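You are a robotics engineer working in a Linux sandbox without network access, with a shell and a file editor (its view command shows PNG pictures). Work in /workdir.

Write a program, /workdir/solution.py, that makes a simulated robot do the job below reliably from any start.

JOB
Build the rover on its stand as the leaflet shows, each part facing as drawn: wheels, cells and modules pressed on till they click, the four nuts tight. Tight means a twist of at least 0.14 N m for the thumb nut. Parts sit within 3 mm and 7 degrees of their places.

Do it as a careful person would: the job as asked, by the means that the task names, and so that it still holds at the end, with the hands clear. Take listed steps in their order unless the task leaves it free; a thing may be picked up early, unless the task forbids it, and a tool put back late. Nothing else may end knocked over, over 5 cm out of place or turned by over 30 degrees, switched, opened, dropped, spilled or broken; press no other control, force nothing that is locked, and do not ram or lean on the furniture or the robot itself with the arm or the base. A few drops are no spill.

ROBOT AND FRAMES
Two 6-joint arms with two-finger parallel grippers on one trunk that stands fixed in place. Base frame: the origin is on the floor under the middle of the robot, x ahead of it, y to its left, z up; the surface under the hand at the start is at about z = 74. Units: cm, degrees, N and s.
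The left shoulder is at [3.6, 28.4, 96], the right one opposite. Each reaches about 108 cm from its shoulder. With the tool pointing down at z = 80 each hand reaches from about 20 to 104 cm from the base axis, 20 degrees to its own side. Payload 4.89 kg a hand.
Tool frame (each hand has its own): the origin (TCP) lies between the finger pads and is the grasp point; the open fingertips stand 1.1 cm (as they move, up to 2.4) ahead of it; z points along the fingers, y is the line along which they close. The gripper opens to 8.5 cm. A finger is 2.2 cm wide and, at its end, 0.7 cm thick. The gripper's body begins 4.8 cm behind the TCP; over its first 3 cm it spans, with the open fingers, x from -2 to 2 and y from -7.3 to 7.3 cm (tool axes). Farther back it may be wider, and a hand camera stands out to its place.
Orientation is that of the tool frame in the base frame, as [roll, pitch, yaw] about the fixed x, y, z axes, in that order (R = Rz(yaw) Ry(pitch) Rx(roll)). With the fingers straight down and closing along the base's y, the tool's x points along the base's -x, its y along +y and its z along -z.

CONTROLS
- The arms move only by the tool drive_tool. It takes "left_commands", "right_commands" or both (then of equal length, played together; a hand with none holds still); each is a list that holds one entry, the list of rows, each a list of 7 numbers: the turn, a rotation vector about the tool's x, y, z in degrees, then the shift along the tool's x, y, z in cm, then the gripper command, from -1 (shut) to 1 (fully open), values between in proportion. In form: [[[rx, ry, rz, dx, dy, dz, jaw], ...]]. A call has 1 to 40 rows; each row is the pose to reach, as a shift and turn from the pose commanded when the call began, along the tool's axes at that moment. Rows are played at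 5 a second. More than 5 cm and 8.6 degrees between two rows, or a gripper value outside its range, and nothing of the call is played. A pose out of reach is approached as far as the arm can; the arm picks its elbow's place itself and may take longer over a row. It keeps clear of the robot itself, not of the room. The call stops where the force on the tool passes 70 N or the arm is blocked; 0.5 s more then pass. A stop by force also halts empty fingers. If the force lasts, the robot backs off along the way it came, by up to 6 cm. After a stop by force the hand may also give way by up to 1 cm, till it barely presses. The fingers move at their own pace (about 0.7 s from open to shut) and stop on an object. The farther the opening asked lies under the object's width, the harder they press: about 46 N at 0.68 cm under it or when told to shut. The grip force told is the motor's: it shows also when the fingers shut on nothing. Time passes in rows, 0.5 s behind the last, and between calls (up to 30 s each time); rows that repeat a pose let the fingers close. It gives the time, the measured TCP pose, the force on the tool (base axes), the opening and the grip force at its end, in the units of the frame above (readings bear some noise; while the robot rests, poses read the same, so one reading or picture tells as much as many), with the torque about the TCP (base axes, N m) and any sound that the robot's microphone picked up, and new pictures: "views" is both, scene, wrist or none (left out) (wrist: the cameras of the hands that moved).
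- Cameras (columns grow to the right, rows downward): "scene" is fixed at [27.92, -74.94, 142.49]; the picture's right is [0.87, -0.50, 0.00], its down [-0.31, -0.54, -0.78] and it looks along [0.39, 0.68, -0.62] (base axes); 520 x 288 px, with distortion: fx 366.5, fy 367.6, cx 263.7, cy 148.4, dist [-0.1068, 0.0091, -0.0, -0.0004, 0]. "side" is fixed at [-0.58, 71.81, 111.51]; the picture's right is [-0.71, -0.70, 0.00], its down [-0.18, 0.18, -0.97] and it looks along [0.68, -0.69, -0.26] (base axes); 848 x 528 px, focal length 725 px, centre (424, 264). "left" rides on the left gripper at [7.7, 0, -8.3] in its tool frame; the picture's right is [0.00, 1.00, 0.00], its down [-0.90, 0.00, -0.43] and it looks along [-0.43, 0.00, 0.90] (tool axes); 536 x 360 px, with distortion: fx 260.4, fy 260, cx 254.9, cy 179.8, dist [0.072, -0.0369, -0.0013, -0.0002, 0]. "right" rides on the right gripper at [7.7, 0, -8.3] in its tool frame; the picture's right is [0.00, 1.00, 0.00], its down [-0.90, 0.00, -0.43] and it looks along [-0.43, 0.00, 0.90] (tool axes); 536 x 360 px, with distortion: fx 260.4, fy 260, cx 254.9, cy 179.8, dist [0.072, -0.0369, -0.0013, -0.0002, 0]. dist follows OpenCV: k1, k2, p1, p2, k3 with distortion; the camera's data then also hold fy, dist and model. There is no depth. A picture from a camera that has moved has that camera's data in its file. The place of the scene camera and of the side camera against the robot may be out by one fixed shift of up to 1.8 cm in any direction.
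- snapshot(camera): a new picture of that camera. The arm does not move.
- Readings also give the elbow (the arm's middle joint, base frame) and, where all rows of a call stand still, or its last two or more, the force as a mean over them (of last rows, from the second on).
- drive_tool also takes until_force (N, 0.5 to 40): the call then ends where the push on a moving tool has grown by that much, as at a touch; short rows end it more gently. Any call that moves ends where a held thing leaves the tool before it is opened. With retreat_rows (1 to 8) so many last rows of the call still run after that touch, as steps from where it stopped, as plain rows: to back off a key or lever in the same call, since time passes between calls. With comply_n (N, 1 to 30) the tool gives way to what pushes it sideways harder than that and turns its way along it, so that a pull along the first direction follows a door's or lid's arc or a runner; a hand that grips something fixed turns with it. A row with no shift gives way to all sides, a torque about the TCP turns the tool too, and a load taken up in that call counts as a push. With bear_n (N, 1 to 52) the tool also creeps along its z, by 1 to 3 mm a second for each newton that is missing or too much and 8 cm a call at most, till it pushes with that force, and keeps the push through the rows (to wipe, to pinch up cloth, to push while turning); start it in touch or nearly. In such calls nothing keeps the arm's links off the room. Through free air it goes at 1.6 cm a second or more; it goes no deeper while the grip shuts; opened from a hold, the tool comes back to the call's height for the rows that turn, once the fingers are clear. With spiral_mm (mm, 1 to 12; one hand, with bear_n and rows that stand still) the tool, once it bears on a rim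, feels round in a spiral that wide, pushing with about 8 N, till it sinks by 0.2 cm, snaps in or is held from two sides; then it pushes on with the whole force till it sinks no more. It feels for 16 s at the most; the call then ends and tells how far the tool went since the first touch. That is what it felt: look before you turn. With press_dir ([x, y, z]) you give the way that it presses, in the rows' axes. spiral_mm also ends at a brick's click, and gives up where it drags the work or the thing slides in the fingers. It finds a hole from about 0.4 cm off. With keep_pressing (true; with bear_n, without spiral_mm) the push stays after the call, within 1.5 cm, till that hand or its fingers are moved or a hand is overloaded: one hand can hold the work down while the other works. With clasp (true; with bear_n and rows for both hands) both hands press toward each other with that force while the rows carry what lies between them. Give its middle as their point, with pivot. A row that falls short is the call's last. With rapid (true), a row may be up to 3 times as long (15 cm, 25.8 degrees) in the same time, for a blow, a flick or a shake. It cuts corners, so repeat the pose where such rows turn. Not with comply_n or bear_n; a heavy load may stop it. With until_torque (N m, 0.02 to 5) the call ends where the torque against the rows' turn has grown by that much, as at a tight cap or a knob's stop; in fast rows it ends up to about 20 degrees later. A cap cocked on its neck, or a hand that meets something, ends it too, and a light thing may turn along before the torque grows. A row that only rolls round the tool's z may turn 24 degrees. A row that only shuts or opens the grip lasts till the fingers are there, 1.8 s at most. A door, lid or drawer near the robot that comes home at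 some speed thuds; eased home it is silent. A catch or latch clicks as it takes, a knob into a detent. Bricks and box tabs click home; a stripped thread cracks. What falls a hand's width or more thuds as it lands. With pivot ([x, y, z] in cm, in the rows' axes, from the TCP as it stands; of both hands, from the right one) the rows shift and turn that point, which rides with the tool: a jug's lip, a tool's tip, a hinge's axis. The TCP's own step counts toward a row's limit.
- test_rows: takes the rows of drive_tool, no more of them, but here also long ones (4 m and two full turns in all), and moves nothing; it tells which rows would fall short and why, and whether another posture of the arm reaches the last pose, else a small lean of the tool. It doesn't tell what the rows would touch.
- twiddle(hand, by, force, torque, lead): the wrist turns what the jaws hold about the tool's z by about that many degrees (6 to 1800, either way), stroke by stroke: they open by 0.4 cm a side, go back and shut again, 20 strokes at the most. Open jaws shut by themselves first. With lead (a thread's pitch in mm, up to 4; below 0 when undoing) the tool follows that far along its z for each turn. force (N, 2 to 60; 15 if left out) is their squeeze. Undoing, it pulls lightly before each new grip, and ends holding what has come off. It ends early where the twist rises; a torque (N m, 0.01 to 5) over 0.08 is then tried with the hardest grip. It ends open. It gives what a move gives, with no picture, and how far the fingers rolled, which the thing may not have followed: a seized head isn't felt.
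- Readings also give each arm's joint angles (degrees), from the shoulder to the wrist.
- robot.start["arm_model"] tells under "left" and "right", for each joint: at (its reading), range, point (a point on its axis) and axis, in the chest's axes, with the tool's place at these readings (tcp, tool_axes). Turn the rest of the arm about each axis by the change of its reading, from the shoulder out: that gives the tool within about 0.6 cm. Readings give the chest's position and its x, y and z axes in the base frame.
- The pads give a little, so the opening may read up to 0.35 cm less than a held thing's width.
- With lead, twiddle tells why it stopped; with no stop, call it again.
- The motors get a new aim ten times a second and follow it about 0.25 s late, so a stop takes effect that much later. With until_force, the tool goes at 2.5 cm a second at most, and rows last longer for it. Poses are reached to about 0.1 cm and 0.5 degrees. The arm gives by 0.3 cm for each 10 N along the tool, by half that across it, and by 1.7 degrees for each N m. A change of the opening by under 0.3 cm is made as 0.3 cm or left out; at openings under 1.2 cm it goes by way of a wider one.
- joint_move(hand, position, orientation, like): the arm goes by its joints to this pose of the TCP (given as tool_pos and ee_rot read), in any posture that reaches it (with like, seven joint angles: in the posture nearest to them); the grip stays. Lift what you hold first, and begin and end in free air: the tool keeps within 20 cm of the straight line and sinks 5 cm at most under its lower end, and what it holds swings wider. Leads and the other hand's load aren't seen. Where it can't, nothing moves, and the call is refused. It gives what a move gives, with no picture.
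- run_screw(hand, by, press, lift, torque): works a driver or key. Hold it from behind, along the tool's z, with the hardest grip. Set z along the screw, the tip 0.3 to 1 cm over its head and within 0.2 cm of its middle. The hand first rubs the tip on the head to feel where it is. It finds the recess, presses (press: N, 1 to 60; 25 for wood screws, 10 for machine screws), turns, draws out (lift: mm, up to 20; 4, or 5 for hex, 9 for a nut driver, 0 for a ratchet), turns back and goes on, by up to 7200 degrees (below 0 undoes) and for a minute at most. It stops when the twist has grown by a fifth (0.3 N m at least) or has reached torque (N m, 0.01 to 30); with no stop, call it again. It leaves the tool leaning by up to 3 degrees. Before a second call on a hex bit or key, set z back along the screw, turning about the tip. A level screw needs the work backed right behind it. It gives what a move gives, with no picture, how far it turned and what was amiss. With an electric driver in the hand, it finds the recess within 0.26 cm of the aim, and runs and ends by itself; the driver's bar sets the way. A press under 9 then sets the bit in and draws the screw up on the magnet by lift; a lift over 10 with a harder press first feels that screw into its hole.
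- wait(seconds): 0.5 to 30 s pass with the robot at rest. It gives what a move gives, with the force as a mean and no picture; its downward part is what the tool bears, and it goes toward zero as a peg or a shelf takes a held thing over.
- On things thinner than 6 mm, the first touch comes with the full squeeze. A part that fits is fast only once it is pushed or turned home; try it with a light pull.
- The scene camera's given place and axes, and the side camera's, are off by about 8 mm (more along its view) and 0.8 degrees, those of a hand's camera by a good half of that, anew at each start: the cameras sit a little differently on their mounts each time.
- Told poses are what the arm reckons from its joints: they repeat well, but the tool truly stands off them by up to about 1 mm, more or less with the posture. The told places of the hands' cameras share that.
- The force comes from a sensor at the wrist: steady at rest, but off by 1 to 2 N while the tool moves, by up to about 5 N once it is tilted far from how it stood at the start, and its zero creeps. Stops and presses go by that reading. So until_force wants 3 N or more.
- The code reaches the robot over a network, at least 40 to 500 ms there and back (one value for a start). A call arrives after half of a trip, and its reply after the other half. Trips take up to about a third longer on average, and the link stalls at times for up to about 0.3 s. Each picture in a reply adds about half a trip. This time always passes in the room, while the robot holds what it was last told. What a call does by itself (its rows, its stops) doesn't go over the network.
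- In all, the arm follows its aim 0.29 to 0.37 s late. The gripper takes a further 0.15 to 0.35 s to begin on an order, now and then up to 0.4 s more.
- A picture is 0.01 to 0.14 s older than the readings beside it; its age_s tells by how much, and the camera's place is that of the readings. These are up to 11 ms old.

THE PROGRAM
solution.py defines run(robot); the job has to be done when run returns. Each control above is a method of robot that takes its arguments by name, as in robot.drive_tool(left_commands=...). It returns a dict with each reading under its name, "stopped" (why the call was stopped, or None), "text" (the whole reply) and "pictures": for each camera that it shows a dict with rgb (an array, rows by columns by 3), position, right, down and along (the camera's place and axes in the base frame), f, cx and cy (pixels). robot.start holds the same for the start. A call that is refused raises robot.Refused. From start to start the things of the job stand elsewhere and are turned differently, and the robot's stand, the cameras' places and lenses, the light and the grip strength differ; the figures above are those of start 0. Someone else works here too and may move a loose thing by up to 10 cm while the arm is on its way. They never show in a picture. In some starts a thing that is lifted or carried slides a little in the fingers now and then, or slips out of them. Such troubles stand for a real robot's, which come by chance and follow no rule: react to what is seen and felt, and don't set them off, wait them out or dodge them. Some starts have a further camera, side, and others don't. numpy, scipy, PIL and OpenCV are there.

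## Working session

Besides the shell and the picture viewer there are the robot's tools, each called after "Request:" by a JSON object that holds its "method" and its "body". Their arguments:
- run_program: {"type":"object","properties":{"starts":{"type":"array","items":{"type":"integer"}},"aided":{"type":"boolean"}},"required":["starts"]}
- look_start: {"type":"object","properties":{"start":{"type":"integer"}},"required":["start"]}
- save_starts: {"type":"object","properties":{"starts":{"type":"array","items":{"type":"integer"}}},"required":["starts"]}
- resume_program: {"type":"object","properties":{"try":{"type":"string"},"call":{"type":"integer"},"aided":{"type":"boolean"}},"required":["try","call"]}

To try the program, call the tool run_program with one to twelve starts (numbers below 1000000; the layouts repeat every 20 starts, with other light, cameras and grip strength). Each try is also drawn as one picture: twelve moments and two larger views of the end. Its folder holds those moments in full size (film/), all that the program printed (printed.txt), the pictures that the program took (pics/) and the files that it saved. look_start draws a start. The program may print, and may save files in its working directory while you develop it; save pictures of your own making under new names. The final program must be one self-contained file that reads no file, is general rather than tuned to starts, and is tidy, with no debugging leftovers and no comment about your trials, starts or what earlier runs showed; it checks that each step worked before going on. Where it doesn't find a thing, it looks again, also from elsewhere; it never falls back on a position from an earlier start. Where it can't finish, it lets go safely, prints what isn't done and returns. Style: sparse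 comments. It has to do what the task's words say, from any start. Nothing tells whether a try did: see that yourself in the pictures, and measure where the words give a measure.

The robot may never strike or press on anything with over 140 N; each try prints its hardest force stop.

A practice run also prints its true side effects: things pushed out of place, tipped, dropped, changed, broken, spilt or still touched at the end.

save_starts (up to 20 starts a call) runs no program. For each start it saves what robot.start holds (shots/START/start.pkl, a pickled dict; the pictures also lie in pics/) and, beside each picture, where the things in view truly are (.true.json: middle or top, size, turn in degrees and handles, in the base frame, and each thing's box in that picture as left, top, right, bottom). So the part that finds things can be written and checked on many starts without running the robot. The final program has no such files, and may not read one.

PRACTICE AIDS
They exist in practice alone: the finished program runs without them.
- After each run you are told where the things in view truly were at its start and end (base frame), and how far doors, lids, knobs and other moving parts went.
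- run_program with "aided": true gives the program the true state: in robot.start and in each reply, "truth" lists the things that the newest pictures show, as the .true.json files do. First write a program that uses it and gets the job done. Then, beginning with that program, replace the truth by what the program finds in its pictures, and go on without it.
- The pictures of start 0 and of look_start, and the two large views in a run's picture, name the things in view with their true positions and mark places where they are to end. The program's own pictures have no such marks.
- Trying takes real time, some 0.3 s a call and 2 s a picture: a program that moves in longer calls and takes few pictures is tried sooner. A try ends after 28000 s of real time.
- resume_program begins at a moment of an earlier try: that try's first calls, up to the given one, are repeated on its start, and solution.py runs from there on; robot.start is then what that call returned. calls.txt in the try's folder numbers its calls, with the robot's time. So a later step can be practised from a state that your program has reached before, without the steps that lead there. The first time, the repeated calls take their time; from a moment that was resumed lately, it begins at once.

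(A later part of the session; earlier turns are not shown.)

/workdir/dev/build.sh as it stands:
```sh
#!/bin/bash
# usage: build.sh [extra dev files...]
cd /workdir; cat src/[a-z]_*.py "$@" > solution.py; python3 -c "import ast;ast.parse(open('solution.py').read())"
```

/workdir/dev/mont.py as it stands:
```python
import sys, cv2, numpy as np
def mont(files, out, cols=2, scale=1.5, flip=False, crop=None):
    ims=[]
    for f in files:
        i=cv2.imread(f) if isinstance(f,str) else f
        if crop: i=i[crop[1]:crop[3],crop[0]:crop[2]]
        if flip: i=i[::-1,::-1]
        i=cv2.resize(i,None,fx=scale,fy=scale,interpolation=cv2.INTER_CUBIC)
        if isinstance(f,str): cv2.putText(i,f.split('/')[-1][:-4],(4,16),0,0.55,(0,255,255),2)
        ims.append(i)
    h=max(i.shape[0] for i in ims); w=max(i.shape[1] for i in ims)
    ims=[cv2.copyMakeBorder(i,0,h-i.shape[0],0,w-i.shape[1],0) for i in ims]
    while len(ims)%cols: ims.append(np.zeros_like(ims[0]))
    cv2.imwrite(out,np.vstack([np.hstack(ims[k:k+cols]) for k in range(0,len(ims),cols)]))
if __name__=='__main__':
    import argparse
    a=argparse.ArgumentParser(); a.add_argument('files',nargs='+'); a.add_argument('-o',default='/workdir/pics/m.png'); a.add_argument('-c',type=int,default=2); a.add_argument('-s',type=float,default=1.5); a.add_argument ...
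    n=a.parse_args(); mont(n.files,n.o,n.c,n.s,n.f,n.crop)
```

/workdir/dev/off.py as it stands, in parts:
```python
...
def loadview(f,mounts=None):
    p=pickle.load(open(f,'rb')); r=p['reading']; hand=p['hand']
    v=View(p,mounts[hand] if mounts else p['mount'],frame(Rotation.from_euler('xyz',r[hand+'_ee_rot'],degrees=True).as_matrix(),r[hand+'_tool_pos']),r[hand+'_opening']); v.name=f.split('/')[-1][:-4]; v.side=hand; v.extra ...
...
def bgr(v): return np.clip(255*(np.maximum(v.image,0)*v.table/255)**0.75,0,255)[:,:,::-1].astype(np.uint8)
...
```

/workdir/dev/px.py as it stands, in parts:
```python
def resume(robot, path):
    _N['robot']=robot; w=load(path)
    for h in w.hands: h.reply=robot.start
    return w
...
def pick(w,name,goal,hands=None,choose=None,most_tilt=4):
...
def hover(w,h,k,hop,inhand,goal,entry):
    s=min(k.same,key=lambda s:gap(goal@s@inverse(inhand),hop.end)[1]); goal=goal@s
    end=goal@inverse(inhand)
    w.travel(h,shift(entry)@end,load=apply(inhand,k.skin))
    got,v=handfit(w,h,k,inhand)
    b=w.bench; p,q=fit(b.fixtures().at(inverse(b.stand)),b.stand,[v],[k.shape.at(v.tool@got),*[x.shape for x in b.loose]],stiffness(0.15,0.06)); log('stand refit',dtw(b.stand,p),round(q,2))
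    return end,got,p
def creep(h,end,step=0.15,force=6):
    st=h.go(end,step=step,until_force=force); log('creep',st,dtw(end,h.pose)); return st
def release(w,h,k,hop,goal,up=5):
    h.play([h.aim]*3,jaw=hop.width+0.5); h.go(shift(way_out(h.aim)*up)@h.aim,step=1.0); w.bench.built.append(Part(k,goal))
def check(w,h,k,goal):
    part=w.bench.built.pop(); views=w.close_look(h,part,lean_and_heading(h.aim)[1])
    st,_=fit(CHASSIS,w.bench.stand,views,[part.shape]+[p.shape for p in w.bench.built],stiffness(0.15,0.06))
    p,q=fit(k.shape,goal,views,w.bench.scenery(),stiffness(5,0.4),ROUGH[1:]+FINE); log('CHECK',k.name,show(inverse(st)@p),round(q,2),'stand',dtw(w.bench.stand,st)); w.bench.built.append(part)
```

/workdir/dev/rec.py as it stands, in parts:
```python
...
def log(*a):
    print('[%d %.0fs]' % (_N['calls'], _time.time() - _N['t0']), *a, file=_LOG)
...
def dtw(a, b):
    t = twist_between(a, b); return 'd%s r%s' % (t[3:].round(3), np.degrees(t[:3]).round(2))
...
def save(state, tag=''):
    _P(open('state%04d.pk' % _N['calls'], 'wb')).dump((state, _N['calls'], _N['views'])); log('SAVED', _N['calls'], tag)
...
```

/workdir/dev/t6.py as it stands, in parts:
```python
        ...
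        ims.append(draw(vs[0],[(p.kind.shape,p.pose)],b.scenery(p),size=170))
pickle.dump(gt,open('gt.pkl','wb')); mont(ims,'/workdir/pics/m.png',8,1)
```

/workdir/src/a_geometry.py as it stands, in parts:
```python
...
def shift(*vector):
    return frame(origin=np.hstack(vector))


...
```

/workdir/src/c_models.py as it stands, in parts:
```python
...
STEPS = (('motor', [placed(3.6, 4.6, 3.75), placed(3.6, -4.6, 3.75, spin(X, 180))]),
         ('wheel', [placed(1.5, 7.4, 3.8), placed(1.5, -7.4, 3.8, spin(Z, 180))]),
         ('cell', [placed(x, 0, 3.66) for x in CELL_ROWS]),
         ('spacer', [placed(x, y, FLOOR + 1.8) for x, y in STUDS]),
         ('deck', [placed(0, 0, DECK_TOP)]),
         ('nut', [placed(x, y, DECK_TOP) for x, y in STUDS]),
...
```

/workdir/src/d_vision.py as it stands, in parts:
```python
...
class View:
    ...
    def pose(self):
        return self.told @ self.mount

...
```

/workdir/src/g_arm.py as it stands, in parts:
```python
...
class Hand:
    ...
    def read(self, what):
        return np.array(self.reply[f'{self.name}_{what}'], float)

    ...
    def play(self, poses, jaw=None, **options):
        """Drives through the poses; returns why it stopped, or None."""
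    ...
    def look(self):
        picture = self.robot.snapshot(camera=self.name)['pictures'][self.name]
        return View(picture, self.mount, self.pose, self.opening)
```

Request:
{"method": "resume_program", "body": {"try": "008_start13", "call": 42}}

```text
start 13: the program ran to its end; ended at 179 s after 41 calls; force stops 0; side effects: none; picture: runs/009_start13/film.png
truly, at the start (base frame, cm): rover motor middle [50.3, 12.4, 75.2], turned -26.0 degrees; rover motor middle [53.3, -9.5, 75.2], turned 171.0 degrees; deck spacer middle [64.0, 34.6, 75.8], turned 73.0 degrees; deck spacer middle [74.7, 26.2, 75.8], turned 90.0 degrees; deck spacer middle [70.8, 31.1, 75.8], turned 80.0 degrees; deck spacer middle [51.9, 22.9, 75.8], turned 105.0 degrees; rover deck middle [65.5, -37.5, 75.4], turned -72.0 degrees; rover wheel middle [51.2, 31.4, 77.2], turned 0.0 degrees; rover wheel middle [51.2, -15.4, 77.2], turned 180.0 degrees; rover cell middle [58.8, 40.2, 74.9], turned -75.0 degrees; rover cell middle [77.7, 35.9, 74.9], turned -165.0 degrees; thumb nut middle [59.8, -3.1, 74.6], turned 81.0 degrees; thumb nut middle [47.3, 3.7, 74.6], turned -102.0 degrees; thumb nut middle [54.5, -4.6, 74.6], turned 173.0 degrees; thumb nut middle [47.4, -20.5, 74.6], turned -83.0 degrees; control board middle [77.0, -12.9, 75.4], turned 37.0 degrees
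truly, at the end (base frame, cm): rover motor middle [68.6, 13.4, 77.8], turned -165.0 degrees; rover motor middle [68.6, 2.7, 77.8], turned 19.0 degrees; deck spacer middle [64.0, 34.6, 75.8], turned 73.0 degrees; deck spacer middle [74.7, 26.2, 75.8], turned 90.0 degrees; deck spacer middle [70.8, 31.1, 75.8], turned 80.0 degrees; deck spacer middle [51.9, 22.9, 75.8], turned 105.0 degrees; rover deck middle [65.5, -37.5, 75.4], turned -72.0 degrees; rover wheel middle [51.2, 31.4, 77.2], turned 0.0 degrees; rover wheel middle [51.2, -15.4, 77.2], turned 180.0 degrees; rover cell middle [58.8, 40.2, 74.9], turned -75.0 degrees; rover cell middle [77.7, 35.9, 74.9], turned -165.0 degrees; thumb nut middle [59.8, -3.1, 74.6], turned 81.0 degrees; thumb nut middle [47.3, 3.7, 74.6], turned -102.0 degrees; thumb nut middle [54.5, -4.6, 74.6], turned 173.0 degrees; thumb nut middle [47.4, -20.5, 74.6], turned -83.0 degrees; control board middle [77.0, -12.9, 75.4], turned 37.0 degrees
```

```bash
cd /workdir/runs/; cat $(ls -d 0* | tail -1)/log.txt | sed 's/[a-z]* joints allow a turn[^]]*]//'
```

```text
[43 49s]    l drive_tool 15  t89 [49.86 12.13 83.11] F [ 0.3 -0.4  1. ] T [0.06 0.04 0.03] w 8.53 g 0.1 
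[44 49s] look left v019
[45 52s]    l drive_tool 13  t94 [49.9  11.87 83.14] F [0.9 0.  1.2] T [0.   0.12 0.02] w 8.53 g 0.0 
[46 52s] look left v020
[46 53s] close fit motor d[ 0.047 -0.028 -0.025] r[-0.02 -0.19 -0.24] [49.825 11.786 75.17 ] [  0.81  -0.73 -34.23] 0.44
[46 53s] rest fit [49.827 11.778 75.143] [  0.06  -0.1  -34.06] 0.4 settled z 75.12
[46 53s] hop left 0.84 [50.319 11.442 77.367] [179.94   0.1  145.94] -> [69.182 12.644 80.   ] [179.95  -0.02 180.  ]
[47 56s]    l drive_tool 3  t98 [50.27 11.48 81.89] F [0.2 0.2 1.2] T [-0.01  0.04  0.02] w 3.03 g 0.0 
[48 57s]    l drive_tool 10 {'until_force': 6} t101 [50.32 11.42 77.37] F [ 0.1 -0.1  0.9] T [0.01 0.01 0.02] w 3.03 g 0.1 
[48 57s] at grasp None d[ 0.001 -0.022  0.003] r[ 0.09  0.06 -0.24]
[49 59s]    l drive_tool 3  t103 [50.32 11.42 77.39] F [ 0.1 -0.4  1.4] T [0.07 0.02 0.02] w 2.01 g 29.6 
[49 59s] inhand [ 0.609 -0.     2.227] [180.    0.1 180. ] moved d[0.   0.   0.02] r[0. 0. 0.]
[50 60s] look left v021
[50 60s] handfit d[ 0.013  0.009 -0.036] r[-0.38 -0.53 -0.08] 0.39
[51 62s]    l drive_tool 5  t106 [50.26 11.44 80.41] F [ 0.7 -0.2  0.3] T [0.02 0.1  0.01] w 2.01 g 29.4 
[52 63s] look left v022
[52 63s] handfit d[-0.047  0.017 -0.041] r[-0.   -0.61 -0.17] 0.39
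[53 66s]    l drive_tool 10  t110 [69.23 12.69 82.61] F [ 0.  -0.2  0.6] T [0.03 0.01 0.01] w 2.01 g 29.3 
[54 67s] look left v023
[54 67s] handfit d[ 0.022 -0.003  0.007] r[-0.21 -4.84 -0.12] 0.38
[54 67s] stand refit d[ 0.007 -0.033  0.   ] r[-0.01  0.02  0.02] 0.57
[55 73s]    l drive_tool 21 {'until_force': 6} t115 [69.17 12.66 80.35] F [-0.8  0.   1.5] T [ 0.02 -0.01  0.01] w 2.01 g 29.5  | stopped in row 19 (left hand): the force on the tool changed by as much as was asked; the commanded pose now lies on the row's line, as far along as the tool got
[55 73s] creep stopped in row 19 (left hand): the force on the tool changed by as much as was asked; the commanded pose now lies on the row's line, as far along as the tool got d[-0.025  0.016  0.647] r[ 0.15 -0.02 -0.1 ]
[56 74s] look left v024
[57 76s]    l drive_tool 3  t118 [69.22 12.67 80.34] F [0.1 0.  0.6] T [0.   0.01 0.01] w 2.48 g 0.1 
[58 77s]    l drive_tool 7  t120 [69.2  12.65 85.3 ] F [ 0.3 -0.2  0.4] T [ 0.02  0.04 -0.01] w 2.48 g 0.1 
[59 79s]    l drive_tool 14  t124 [68.5  12.92 85.65] F [-0.1 -0.4  0.5] T [ 0.06 -0.01  0.01] w 8.47 g 0.0 
[60 80s] look left v025
[61 82s]    l drive_tool 13  t129 [68.67 12.78 85.64] F [-0.1 -0.3  0.9] T [0.06 0.   0.01] w 8.47 g 0.2 
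[62 83s] look left v026
[62 83s] CHECK motor [3.59  4.585 3.781] [ 0.79 -0.84 -0.45] 0.48 stand d[0.    0.02  0.025] r[0.01 0.03 0.06]
[62 83s] SAVED 62 
[63 86s]    l drive_tool 19  t134 [ 41.97  57.97 107.79] F [ 1.  -0.2  0.9] T [0.04 0.13 0.  ] w 8.47 g 0.0 
[64 88s]    r drive_tool 19  t140 [53.12 -8.48 83.02] F [0.3 0.3 0.4] T [-0.05  0.05  0.03] w 8.53 g 0.0 
[65 88s] look right v027
[66 90s]    r drive_tool 13  t144 [53.27 -8.74 83.04] F [ 0.1  0.2 -0.1] T [-0.03  0.03  0.01] w 8.53 g 0.0 
[67 91s] look right v028
[67 91s] close fit motor d[0.006 0.075 0.081] r[ 1.86 -0.41  0.12] [53.311 -8.648 75.179] [-179.51   -0.55   -0.88] 0.39
[67 91s] rest fit [53.313 -8.652 75.162] [-179.94   -0.16   -0.82] 0.38 settled z 75.12
[67 91s] hop right 0.86 [53.907 -8.663 77.386] [179.94   0.16 179.18] -> [69.181  3.444 79.992] [179.95  -0.02 180.  ]
[68 93s]    r drive_tool 3  t147 [53.76 -8.58 81.94] F [0.4 0.3 0.1] T [-0.04  0.07  0.01] w 2.96 g 0.1 
[69 94s]    r drive_tool 11 {'until_force': 6} t150 [53.84 -8.55 77.39] F [0.5 0.1 0. ] T [0.01 0.07 0.02] w 2.96 g 0.1 
[69 94s] at grasp None d[-0.067  0.113  0.004] r[0.24 0.15 0.12]
[70 95s]    r drive_tool 3  t153 [53.84 -8.55 77.4 ] F [0.4 0.3 0. ] T [-0.03  0.05  0.01] w 2.01 g 31.7 
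[70 95s] inhand [0.526 0.    2.228] [  -0.      0.16 -180.  ] moved d[0.   0.   0.01] r[0. 0. 0.]
[71 96s] look right v029
[71 96s] handfit d[ 0.003  0.025 -0.034] r[-0.01 -0.57 -0.22] 0.44
[72 98s]    r drive_tool 4  t155 [53.84 -8.54 80.45] F [ 0.3  0.1 -0.7] T [-0.01  0.03 -0.02] w 2.01 g 31.3 
[73 99s] look right v030
[73 99s] handfit d[-0.104  0.014  0.136] r[ 0.33 -1.92  0.  ] 0.37
[74 101s]    r drive_tool 9  t159 [69.02  3.6  82.69] F [ 0.3  0.5 -0.3] T [-0.06  0.05  0.02] w 2.01 g 32.0 
[75 102s] look right v031
[75 102s] handfit d[0.047 0.012 0.109] r[ 0.14 -3.11  0.01] 0.44
[75 102s] stand refit d[0.005 0.044 0.02 ] r[-0.04  0.03 -0.03] 0.52
[76 108s]    r drive_tool 21 {'until_force': 6} t164 [69.04  3.51 80.35] F [ 0.7 -0.3  0.7] T [-0.1   0.02  0.03] w 2.01 g 31.4  | stopped in row 19 (right hand): the force on the tool changed by as much as was asked; the commanded pose now lies on the row's line, as far along as the tool got
[76 108s] creep stopped in row 19 (right hand): the force on the tool changed by as much as was asked; the commanded pose now lies on the row's line, as far along as the tool got d[-0.073  0.066  0.654] r[ 0.05 -0.08 -0.1 ]
[77 109s] look right v032
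[78 111s]    r drive_tool 3  t167 [68.99  3.58 80.33] F [0.  0.6 0.1] T [-0.07 -0.01  0.01] w 2.48 g 0.1 
[79 112s]    r drive_tool 6  t170 [68.99  3.58 85.31] F [ 0.4  0.4 -0.3] T [-0.06  0.07 -0.02] w 2.48 g 0.1 
[80 114s]    r drive_tool 14  t174 [68.48  3.64 85.64] F [ 0.4  0.1 -0.1] T [0.   0.07 0.01] w 8.53 g 0.1 
[81 115s] look right v033
[82 116s]    r drive_tool 13  t178 [68.69  3.44 85.68] F [ 0.4  0.7 -0.4] T [-0.1   0.06  0.  ] w 8.53 g 0.0 
[83 117s] look right v034
[83 117s] CHECK motor [ 3.538 -4.58   3.803] [179.58  -0.37   0.09] 0.51 stand d[-0.012  0.042  0.025] r[ 0.06  0.04 -0.09]
[83 117s] SAVED 83 
```

```bash
cd /workdir/dev; cat > sv.py <<'E'
"""sv.py run v1 v2 ... [-r radius] [-c cx cy]: show views upright"""
from off import *
import argparse
a=argparse.ArgumentParser(); a.add_argument('run'); a.add_argument('v',nargs='+',type=int); a.add_argument('-r',type=float,default=130); a.add_argument('-c',type=float,nargs=2,default=(255,225)); a.add_argument('-s',type=int,default=400); a.add_argument('-n',type=int,default=4); n=a.parse_args()
d=glob.glob(f'/workdir/runs/{n.run}*')[0]; ims=[]
for i in n.v:
    v=loadview(f'{d}/v{i:03d}.pkl'); s=n.s/2/n.r; M=np.array([[-s,0,n.s/2+s*n.c[0]],[0,-s,n.s/2+s*n.c[1]]]); im=cv2.warpAffine(bgr(v),M,(n.s,n.s),flags=cv2.INTER_CUBIC); cv2.putText(im,v.name,(4,14),0,.5,(0,255,255),1); ims.append(im)
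mont(ims,'/workdir/pics/m.png',n.n,1)
E
python3 sv.py 009 21 22 23 24 29 30 31 32 -r 140 -c 255 215
```

```text
(no output)
```

View /workdir/pics/m.png

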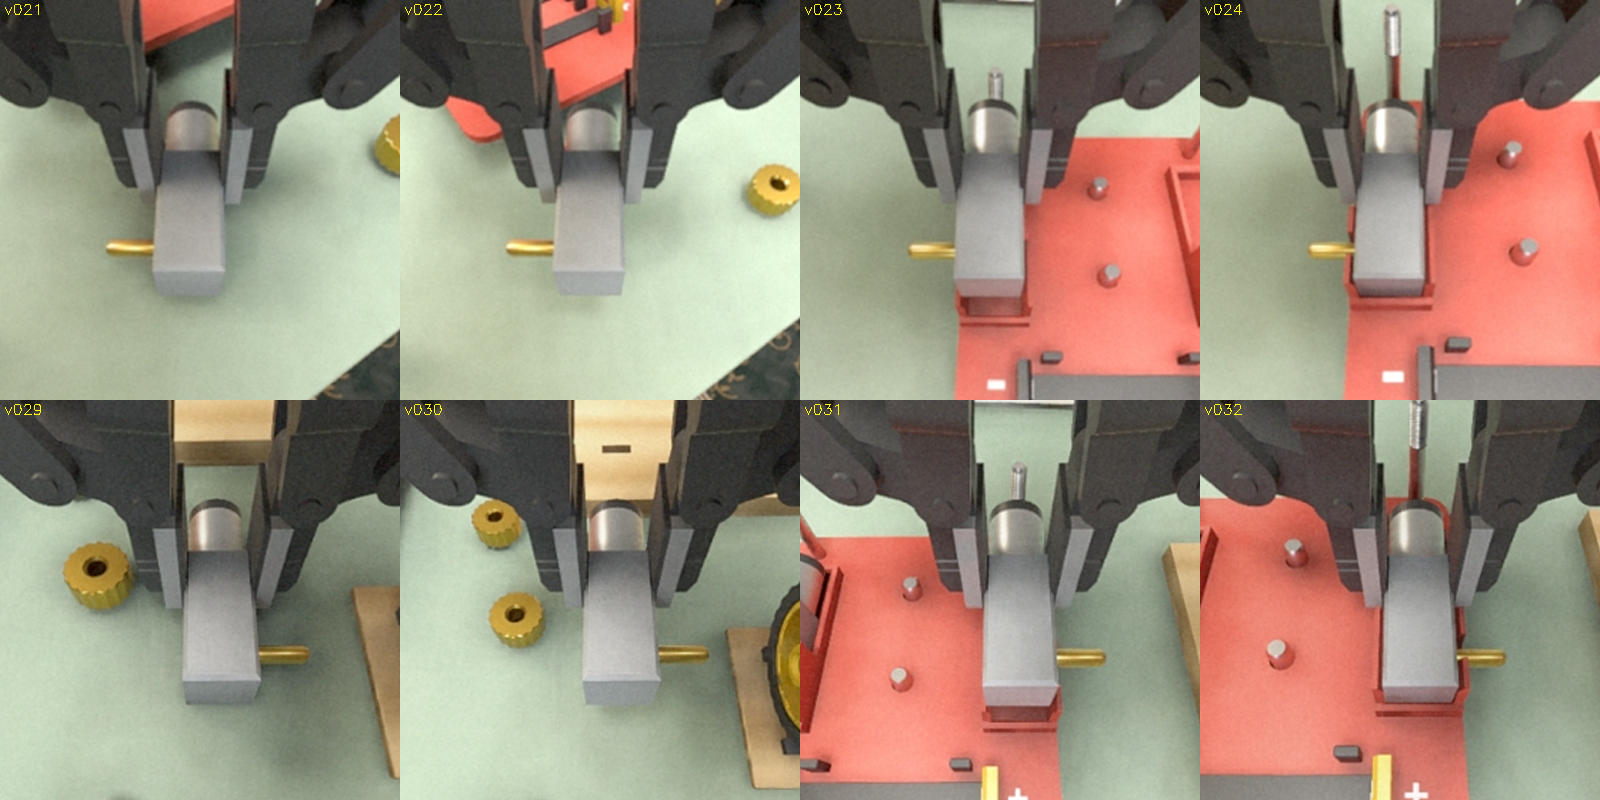

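```bash
cd /workdir && cat >> dev/px.py <<'E'
def press(h,way,ref,total=1.6,step=0.15,limit=50):
    """stepwise push, logging depth and force"""
    f0=None
    for i in range(int(total/step)):
        h.play([shift(way*step)@h.aim]*3); F=-h.read('force')@way; log('   PRESS depth %.2f  F %.1f'%((h.pose-ref)[:3,3]@way,F),dtw(ref,h.pose))
        if F>limit: break
E
cat > dev/p2.py <<'E'
def run(robot):
    w=resume(robot,'/workdir/runs/009_start13/state0083.pk')
    for g,s in list(zip(STEPS[1][1],(1,-1)))[::-1]:
        goal=w.bench.stand@g
        h,k,hop,inhand=pick(w,'wheel',goal,choose=lambda ps:[max(ps,key=lambda p:s*p.pose[1,3])],hands=[w.hands[s<0]])
        end,got,st=hover(w,h,k,hop,inhand,goal,Y*1.6*s)
        creep(h,shift(0,-0.3*s,0)@end,step=0.1,force=5); h.look(); press(h,-s*Y,end,step=0.1); h.look()
        h.play([h.pose]*3)
        release(w,h,k,hop,goal); check(w,h,k,goal); save(w)
E
dev/build.sh dev/rec.py dev/px.py dev/p2.py; cat > dev/lg.sh <<'E'
#!/bin/bash
# show last log, compact
cd /workdir/runs; f=${2:-$(ls -d 0* | tail -1)}; cat $f/log.txt | sed 's/ *|* *[a-z]* joints allow a turn[^]]*]//; s/; the commanded pose now lies[^|]*got//; s/stopped in row \([0-9]*\) ([a-z]* hand): the force on the tool changed by as much as was asked/FORCESTOP\1/; s/  */ /g' | grep -v ' look ' | grep -vE "${1:-^$}"
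E
chmod +x dev/lg.sh
```

```text
(no output)
```

Request:
{"method": "resume_program", "body": {"try": "009_start13", "call": 83}}

```text
start 13: the program crashed; ended at 267 s after 41 calls; force stops 0; side effects: none; picture: runs/010_start13/film.png
truly, at the start (base frame, cm): rover motor middle [50.3, 12.4, 75.2], turned -26.0 degrees; rover motor middle [53.3, -9.5, 75.2], turned 171.0 degrees; deck spacer middle [64.0, 34.6, 75.8], turned 73.0 degrees; deck spacer middle [74.7, 26.2, 75.8], turned 90.0 degrees; deck spacer middle [70.8, 31.1, 75.8], turned 80.0 degrees; deck spacer middle [51.9, 22.9, 75.8], turned 105.0 degrees; rover deck middle [65.5, -37.5, 75.4], turned -72.0 degrees; rover wheel middle [51.2, 31.4, 77.2], turned 0.0 degrees; rover wheel middle [51.2, -15.4, 77.2], turned 180.0 degrees; rover cell middle [58.8, 40.2, 74.9], turned -75.0 degrees; rover cell middle [77.7, 35.9, 74.9], turned -165.0 degrees; thumb nut middle [59.8, -3.1, 74.6], turned 81.0 degrees; thumb nut middle [47.3, 3.7, 74.6], turned -102.0 degrees; thumb nut middle [54.5, -4.6, 74.6], turned 173.0 degrees; thumb nut middle [47.4, -20.5, 74.6], turned -83.0 degrees; control board middle [77.0, -12.9, 75.4], turned 37.0 degrees
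truly, at the end (base frame, cm): rover motor middle [68.6, 13.5, 77.8], turned -117.0 degrees; rover motor middle [68.7, 2.6, 77.8], turned 90.0 degrees; deck spacer middle [64.0, 34.6, 75.8], turned 73.0 degrees; deck spacer middle [74.7, 26.2, 75.8], turned 90.0 degrees; deck spacer middle [70.8, 31.1, 75.8], turned 80.0 degrees; deck spacer middle [51.9, 22.9, 75.8], turned 105.0 degrees; rover deck middle [65.5, -37.5, 75.4], turned -72.0 degrees; rover wheel middle [51.2, 31.4, 77.2], turned 0.0 degrees; rover wheel middle [66.6, 0.7, 77.7], turned 111.0 degrees; rover cell middle [58.8, 40.2, 74.9], turned -75.0 degrees; rover cell middle [77.7, 35.9, 74.9], turned -165.0 degrees; thumb nut middle [47.3, 3.7, 74.6], turned -102.0 degrees; thumb nut middle [54.5, -4.6, 74.6], turned 173.0 degrees; thumb nut middle [47.4, -20.5, 74.6], turned -83.0 degrees; control board middle [77.0, -12.9, 75.4], turned 37.0 degrees; motor driver middle [73.6, -25.5, 74.9], turned 133.0 degrees
Traceback (most recent call last):
  File "solution.py", line 1467, in run
    h,k,hop,inhand=pick(w,'wheel',goal,choose=lambda ps:[max(ps,key=lambda p:s*p.pose[1,3])],hands=[w.hands[s<0]])
                   ~~~~^^^^^^^^^^^^^^^^^^^^^^^^^^^^^^^^^^^^^^^^^^^^^^^^^^^^^^^^^^^^^^^^^^^^^^^^^^^^^^^^^^^^^^^^^^^
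  File "solution.py", line 1425, in pick
    views=w.close_look(h,part,lean_and_heading(hop.start)[1]); old=part.pose.copy()
  File "solution.py", line 1363, in close_look
    self.travel(hand, pose, jaw=WIDE)
    ~~~~~~~~~~~^^^^^^^^^^^^^^^^^^^^^^
  File "solution.py", line 1337, in travel
    raise Setback(f'the arm stopped on its way ({stopped})')
<run_path>.Setback: the arm stopped on its way (None)
```

```bash
cd /workdir; dev/lg.sh 'drive_tool [0-9]+ t[^|]*$'
```

```text
[88 73s] close fit wheel d[-0.046 -0.007 -0.133] r[-0.49 0. -0.01] [ 51.149 -15.421 77.077] [ -0.03 0. 179.78] 0.51
[88 73s] rest fit [ 51.147 -15.422 77.072] [ 0.01 0. 179.79] 0.51 settled z 77.07696252258754
[88 73s] hop right 0.28 [ 51.147 -15.422 78.413] [180. -0.01 -90.21] -> [66.481 0.645 79.16 ] [179.98 0.05 -90. ]
[90 78s] r drive_tool 10 {'until_force': 6} t199 [ 51.34 -15.49 78.17] F [0.3 0.5 0. ] T [-0.07 0.06 0.02] w 6.63 g 0.1
[90 78s] at grasp None d[ 0.193 -0.068 -0.243] r[-0.29 0.2 0.11]
[91 80s] inhand [-0.073 0. 1.099] [179.71 -0. 90. ] moved d[-0.02 0. 0.02] r[0. 0. 0.]
[92 81s] handfit d[-0.094 0.008 -0.144] r[-0. -0.14 -0.03] 0.39
[94 84s] handfit d[-0.094 0.008 -0.131] r[-0. 0.66 0.02] 0.37
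[96 88s] handfit d[-0.06 0.009 -0.177] r[-0. 0.41 0.03] 0.27
[96 88s] stand refit d[-0.023 0.018 0.029] r[ 0.04 -0.04 -0. ] 0.63
[97 92s] r drive_tool 20 {'until_force': 5} t213 [66.56 -0.04 78.66] F [ 0.2 0.5 -0.2] T [-0.05 0.04 0.01] w 5.58 g 38.3 | FORCESTOP14
[97 92s] creep FORCESTOP14 d[ 0.079 -0.917 -0.258] r[-0.06 0.18 -0.1 ]
[99 96s] PRESS depth -0.59 F 0.8 d[ 0.129 -0.587 -0.278] r[0.04 0.18 0. ]
[100 99s] PRESS depth -0.42 F 0.4 d[ 0.159 -0.417 -0.278] r[-0.06 0.18 -0.1 ]
[101 102s] PRESS depth -0.30 F 0.1 d[ 0.159 -0.297 -0.278] r[ 0.04 0.18 -0.1 ]
[102 104s] PRESS depth -0.22 F -0.2 d[ 0.089 -0.217 -0.288] r[-0.06 0.18 -0.1 ]
[103 107s] PRESS depth -0.09 F 0.2 d[ 0.119 -0.087 -0.268] r[-0.06 0.18 -0.1 ]
[104 109s] PRESS depth -0.09 F 0.2 d[ 0.119 -0.087 -0.268] r[-0.06 0.18 -0.1 ]
[105 111s] PRESS depth -0.05 F 4.2 d[ 0.129 -0.047 -0.258] r[-0.06 0.18 0. ]
[106 114s] PRESS depth -0.03 F 5.9 d[ 0.089 -0.027 -0.258] r[-0.06 0.18 -0.1 ]
[107 117s] PRESS depth -0.02 F 8.1 d[ 0.089 -0.017 -0.258] r[-0.16 0.28 0. ]
[108 119s] PRESS depth -0.01 F 10.5 d[ 0.089 -0.007 -0.248] r[-0.26 0.28 -0.1 ]
[109 122s] PRESS depth 0.00 F 14.3 d[ 0.089 0.003 -0.248] r[-0.36 0.28 -0.1 ]
[110 124s] PRESS depth 0.01 F 18.6 d[ 0.089 0.013 -0.248] r[-0.46 0.38 -0.1 ]
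[111 127s] PRESS depth 0.01 F 20.7 d[ 0.089 0.013 -0.238] r[-0.56 0.28 -0.1 ]
[112 129s] PRESS depth 0.02 F 23.0 d[ 0.099 0.023 -0.238] r[-0.56 0.38 -0.1 ]
[113 132s] PRESS depth 0.02 F 25.1 d[ 0.089 0.023 -0.238] r[-0.66 0.38 -0.1 ]
[114 135s] r drive_tool 3 t240 [66.57 0.72 78.68] F [ -7.9 -27.1 6.3] T [-0.13 0.11 0.13] w 5.58 g 38.3 | heard: snap
[114 135s] PRESS depth 0.14 F 27.1 d[ 0.089 0.143 -0.238] r[-0.76 0.38 -0.1 ]
[122 149s] CHECK wheel [ 1.553 -7.417 3.731] [ -2.39 -0.65 179.92] 0.44 stand d[0.031 0.046 0. ] r[ 0.09 -0.07 -0.01]
[122 149s] SAVED 122 
```

```bash
cd /workdir && ls && wc -l src/*.py dev/*.py
```

```text
dev
pics
runs
shots
solution.py
src
start0
   232 src/a_geometry.py
    24 src/b_colours.py
   184 src/c_models.py
   167 src/d_vision.py
   209 src/e_search.py
   147 src/f_world.py
   132 src/g_arm.py
   136 src/h_plan.py
   134 src/i_moves.py
    32 dev/ba.py
    11 dev/crop.py
    19 dev/d1.py
    29 dev/d2.py
    17 dev/d3.py
    13 dev/d4.py
    14 dev/d5.py
    54 dev/dims.py
    18 dev/e1.py
    24 dev/e2.py
    28 dev/e3.py
    13 dev/e4.py
    18 dev/e5.py
    28 dev/fd.py
    31 dev/geo.py
    18 dev/mont.py
    39 dev/off.py
    12 dev/p1.py
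     9 dev/p2.py
    59 dev/px.py
    38 dev/rec.py
     8 dev/sv.py
    20 dev/t1.py
    36 dev/t10.py
    15 dev/t11.py
    14 dev/t2.py
     3 dev/t3.py
    21 dev/t4.py
    10 dev/t5.py
    29 dev/t6.py
    17 dev/t7.py
    11 dev/t8.py
    23 dev/t9.py
    41 dev/xlib.py
  2137 total
```

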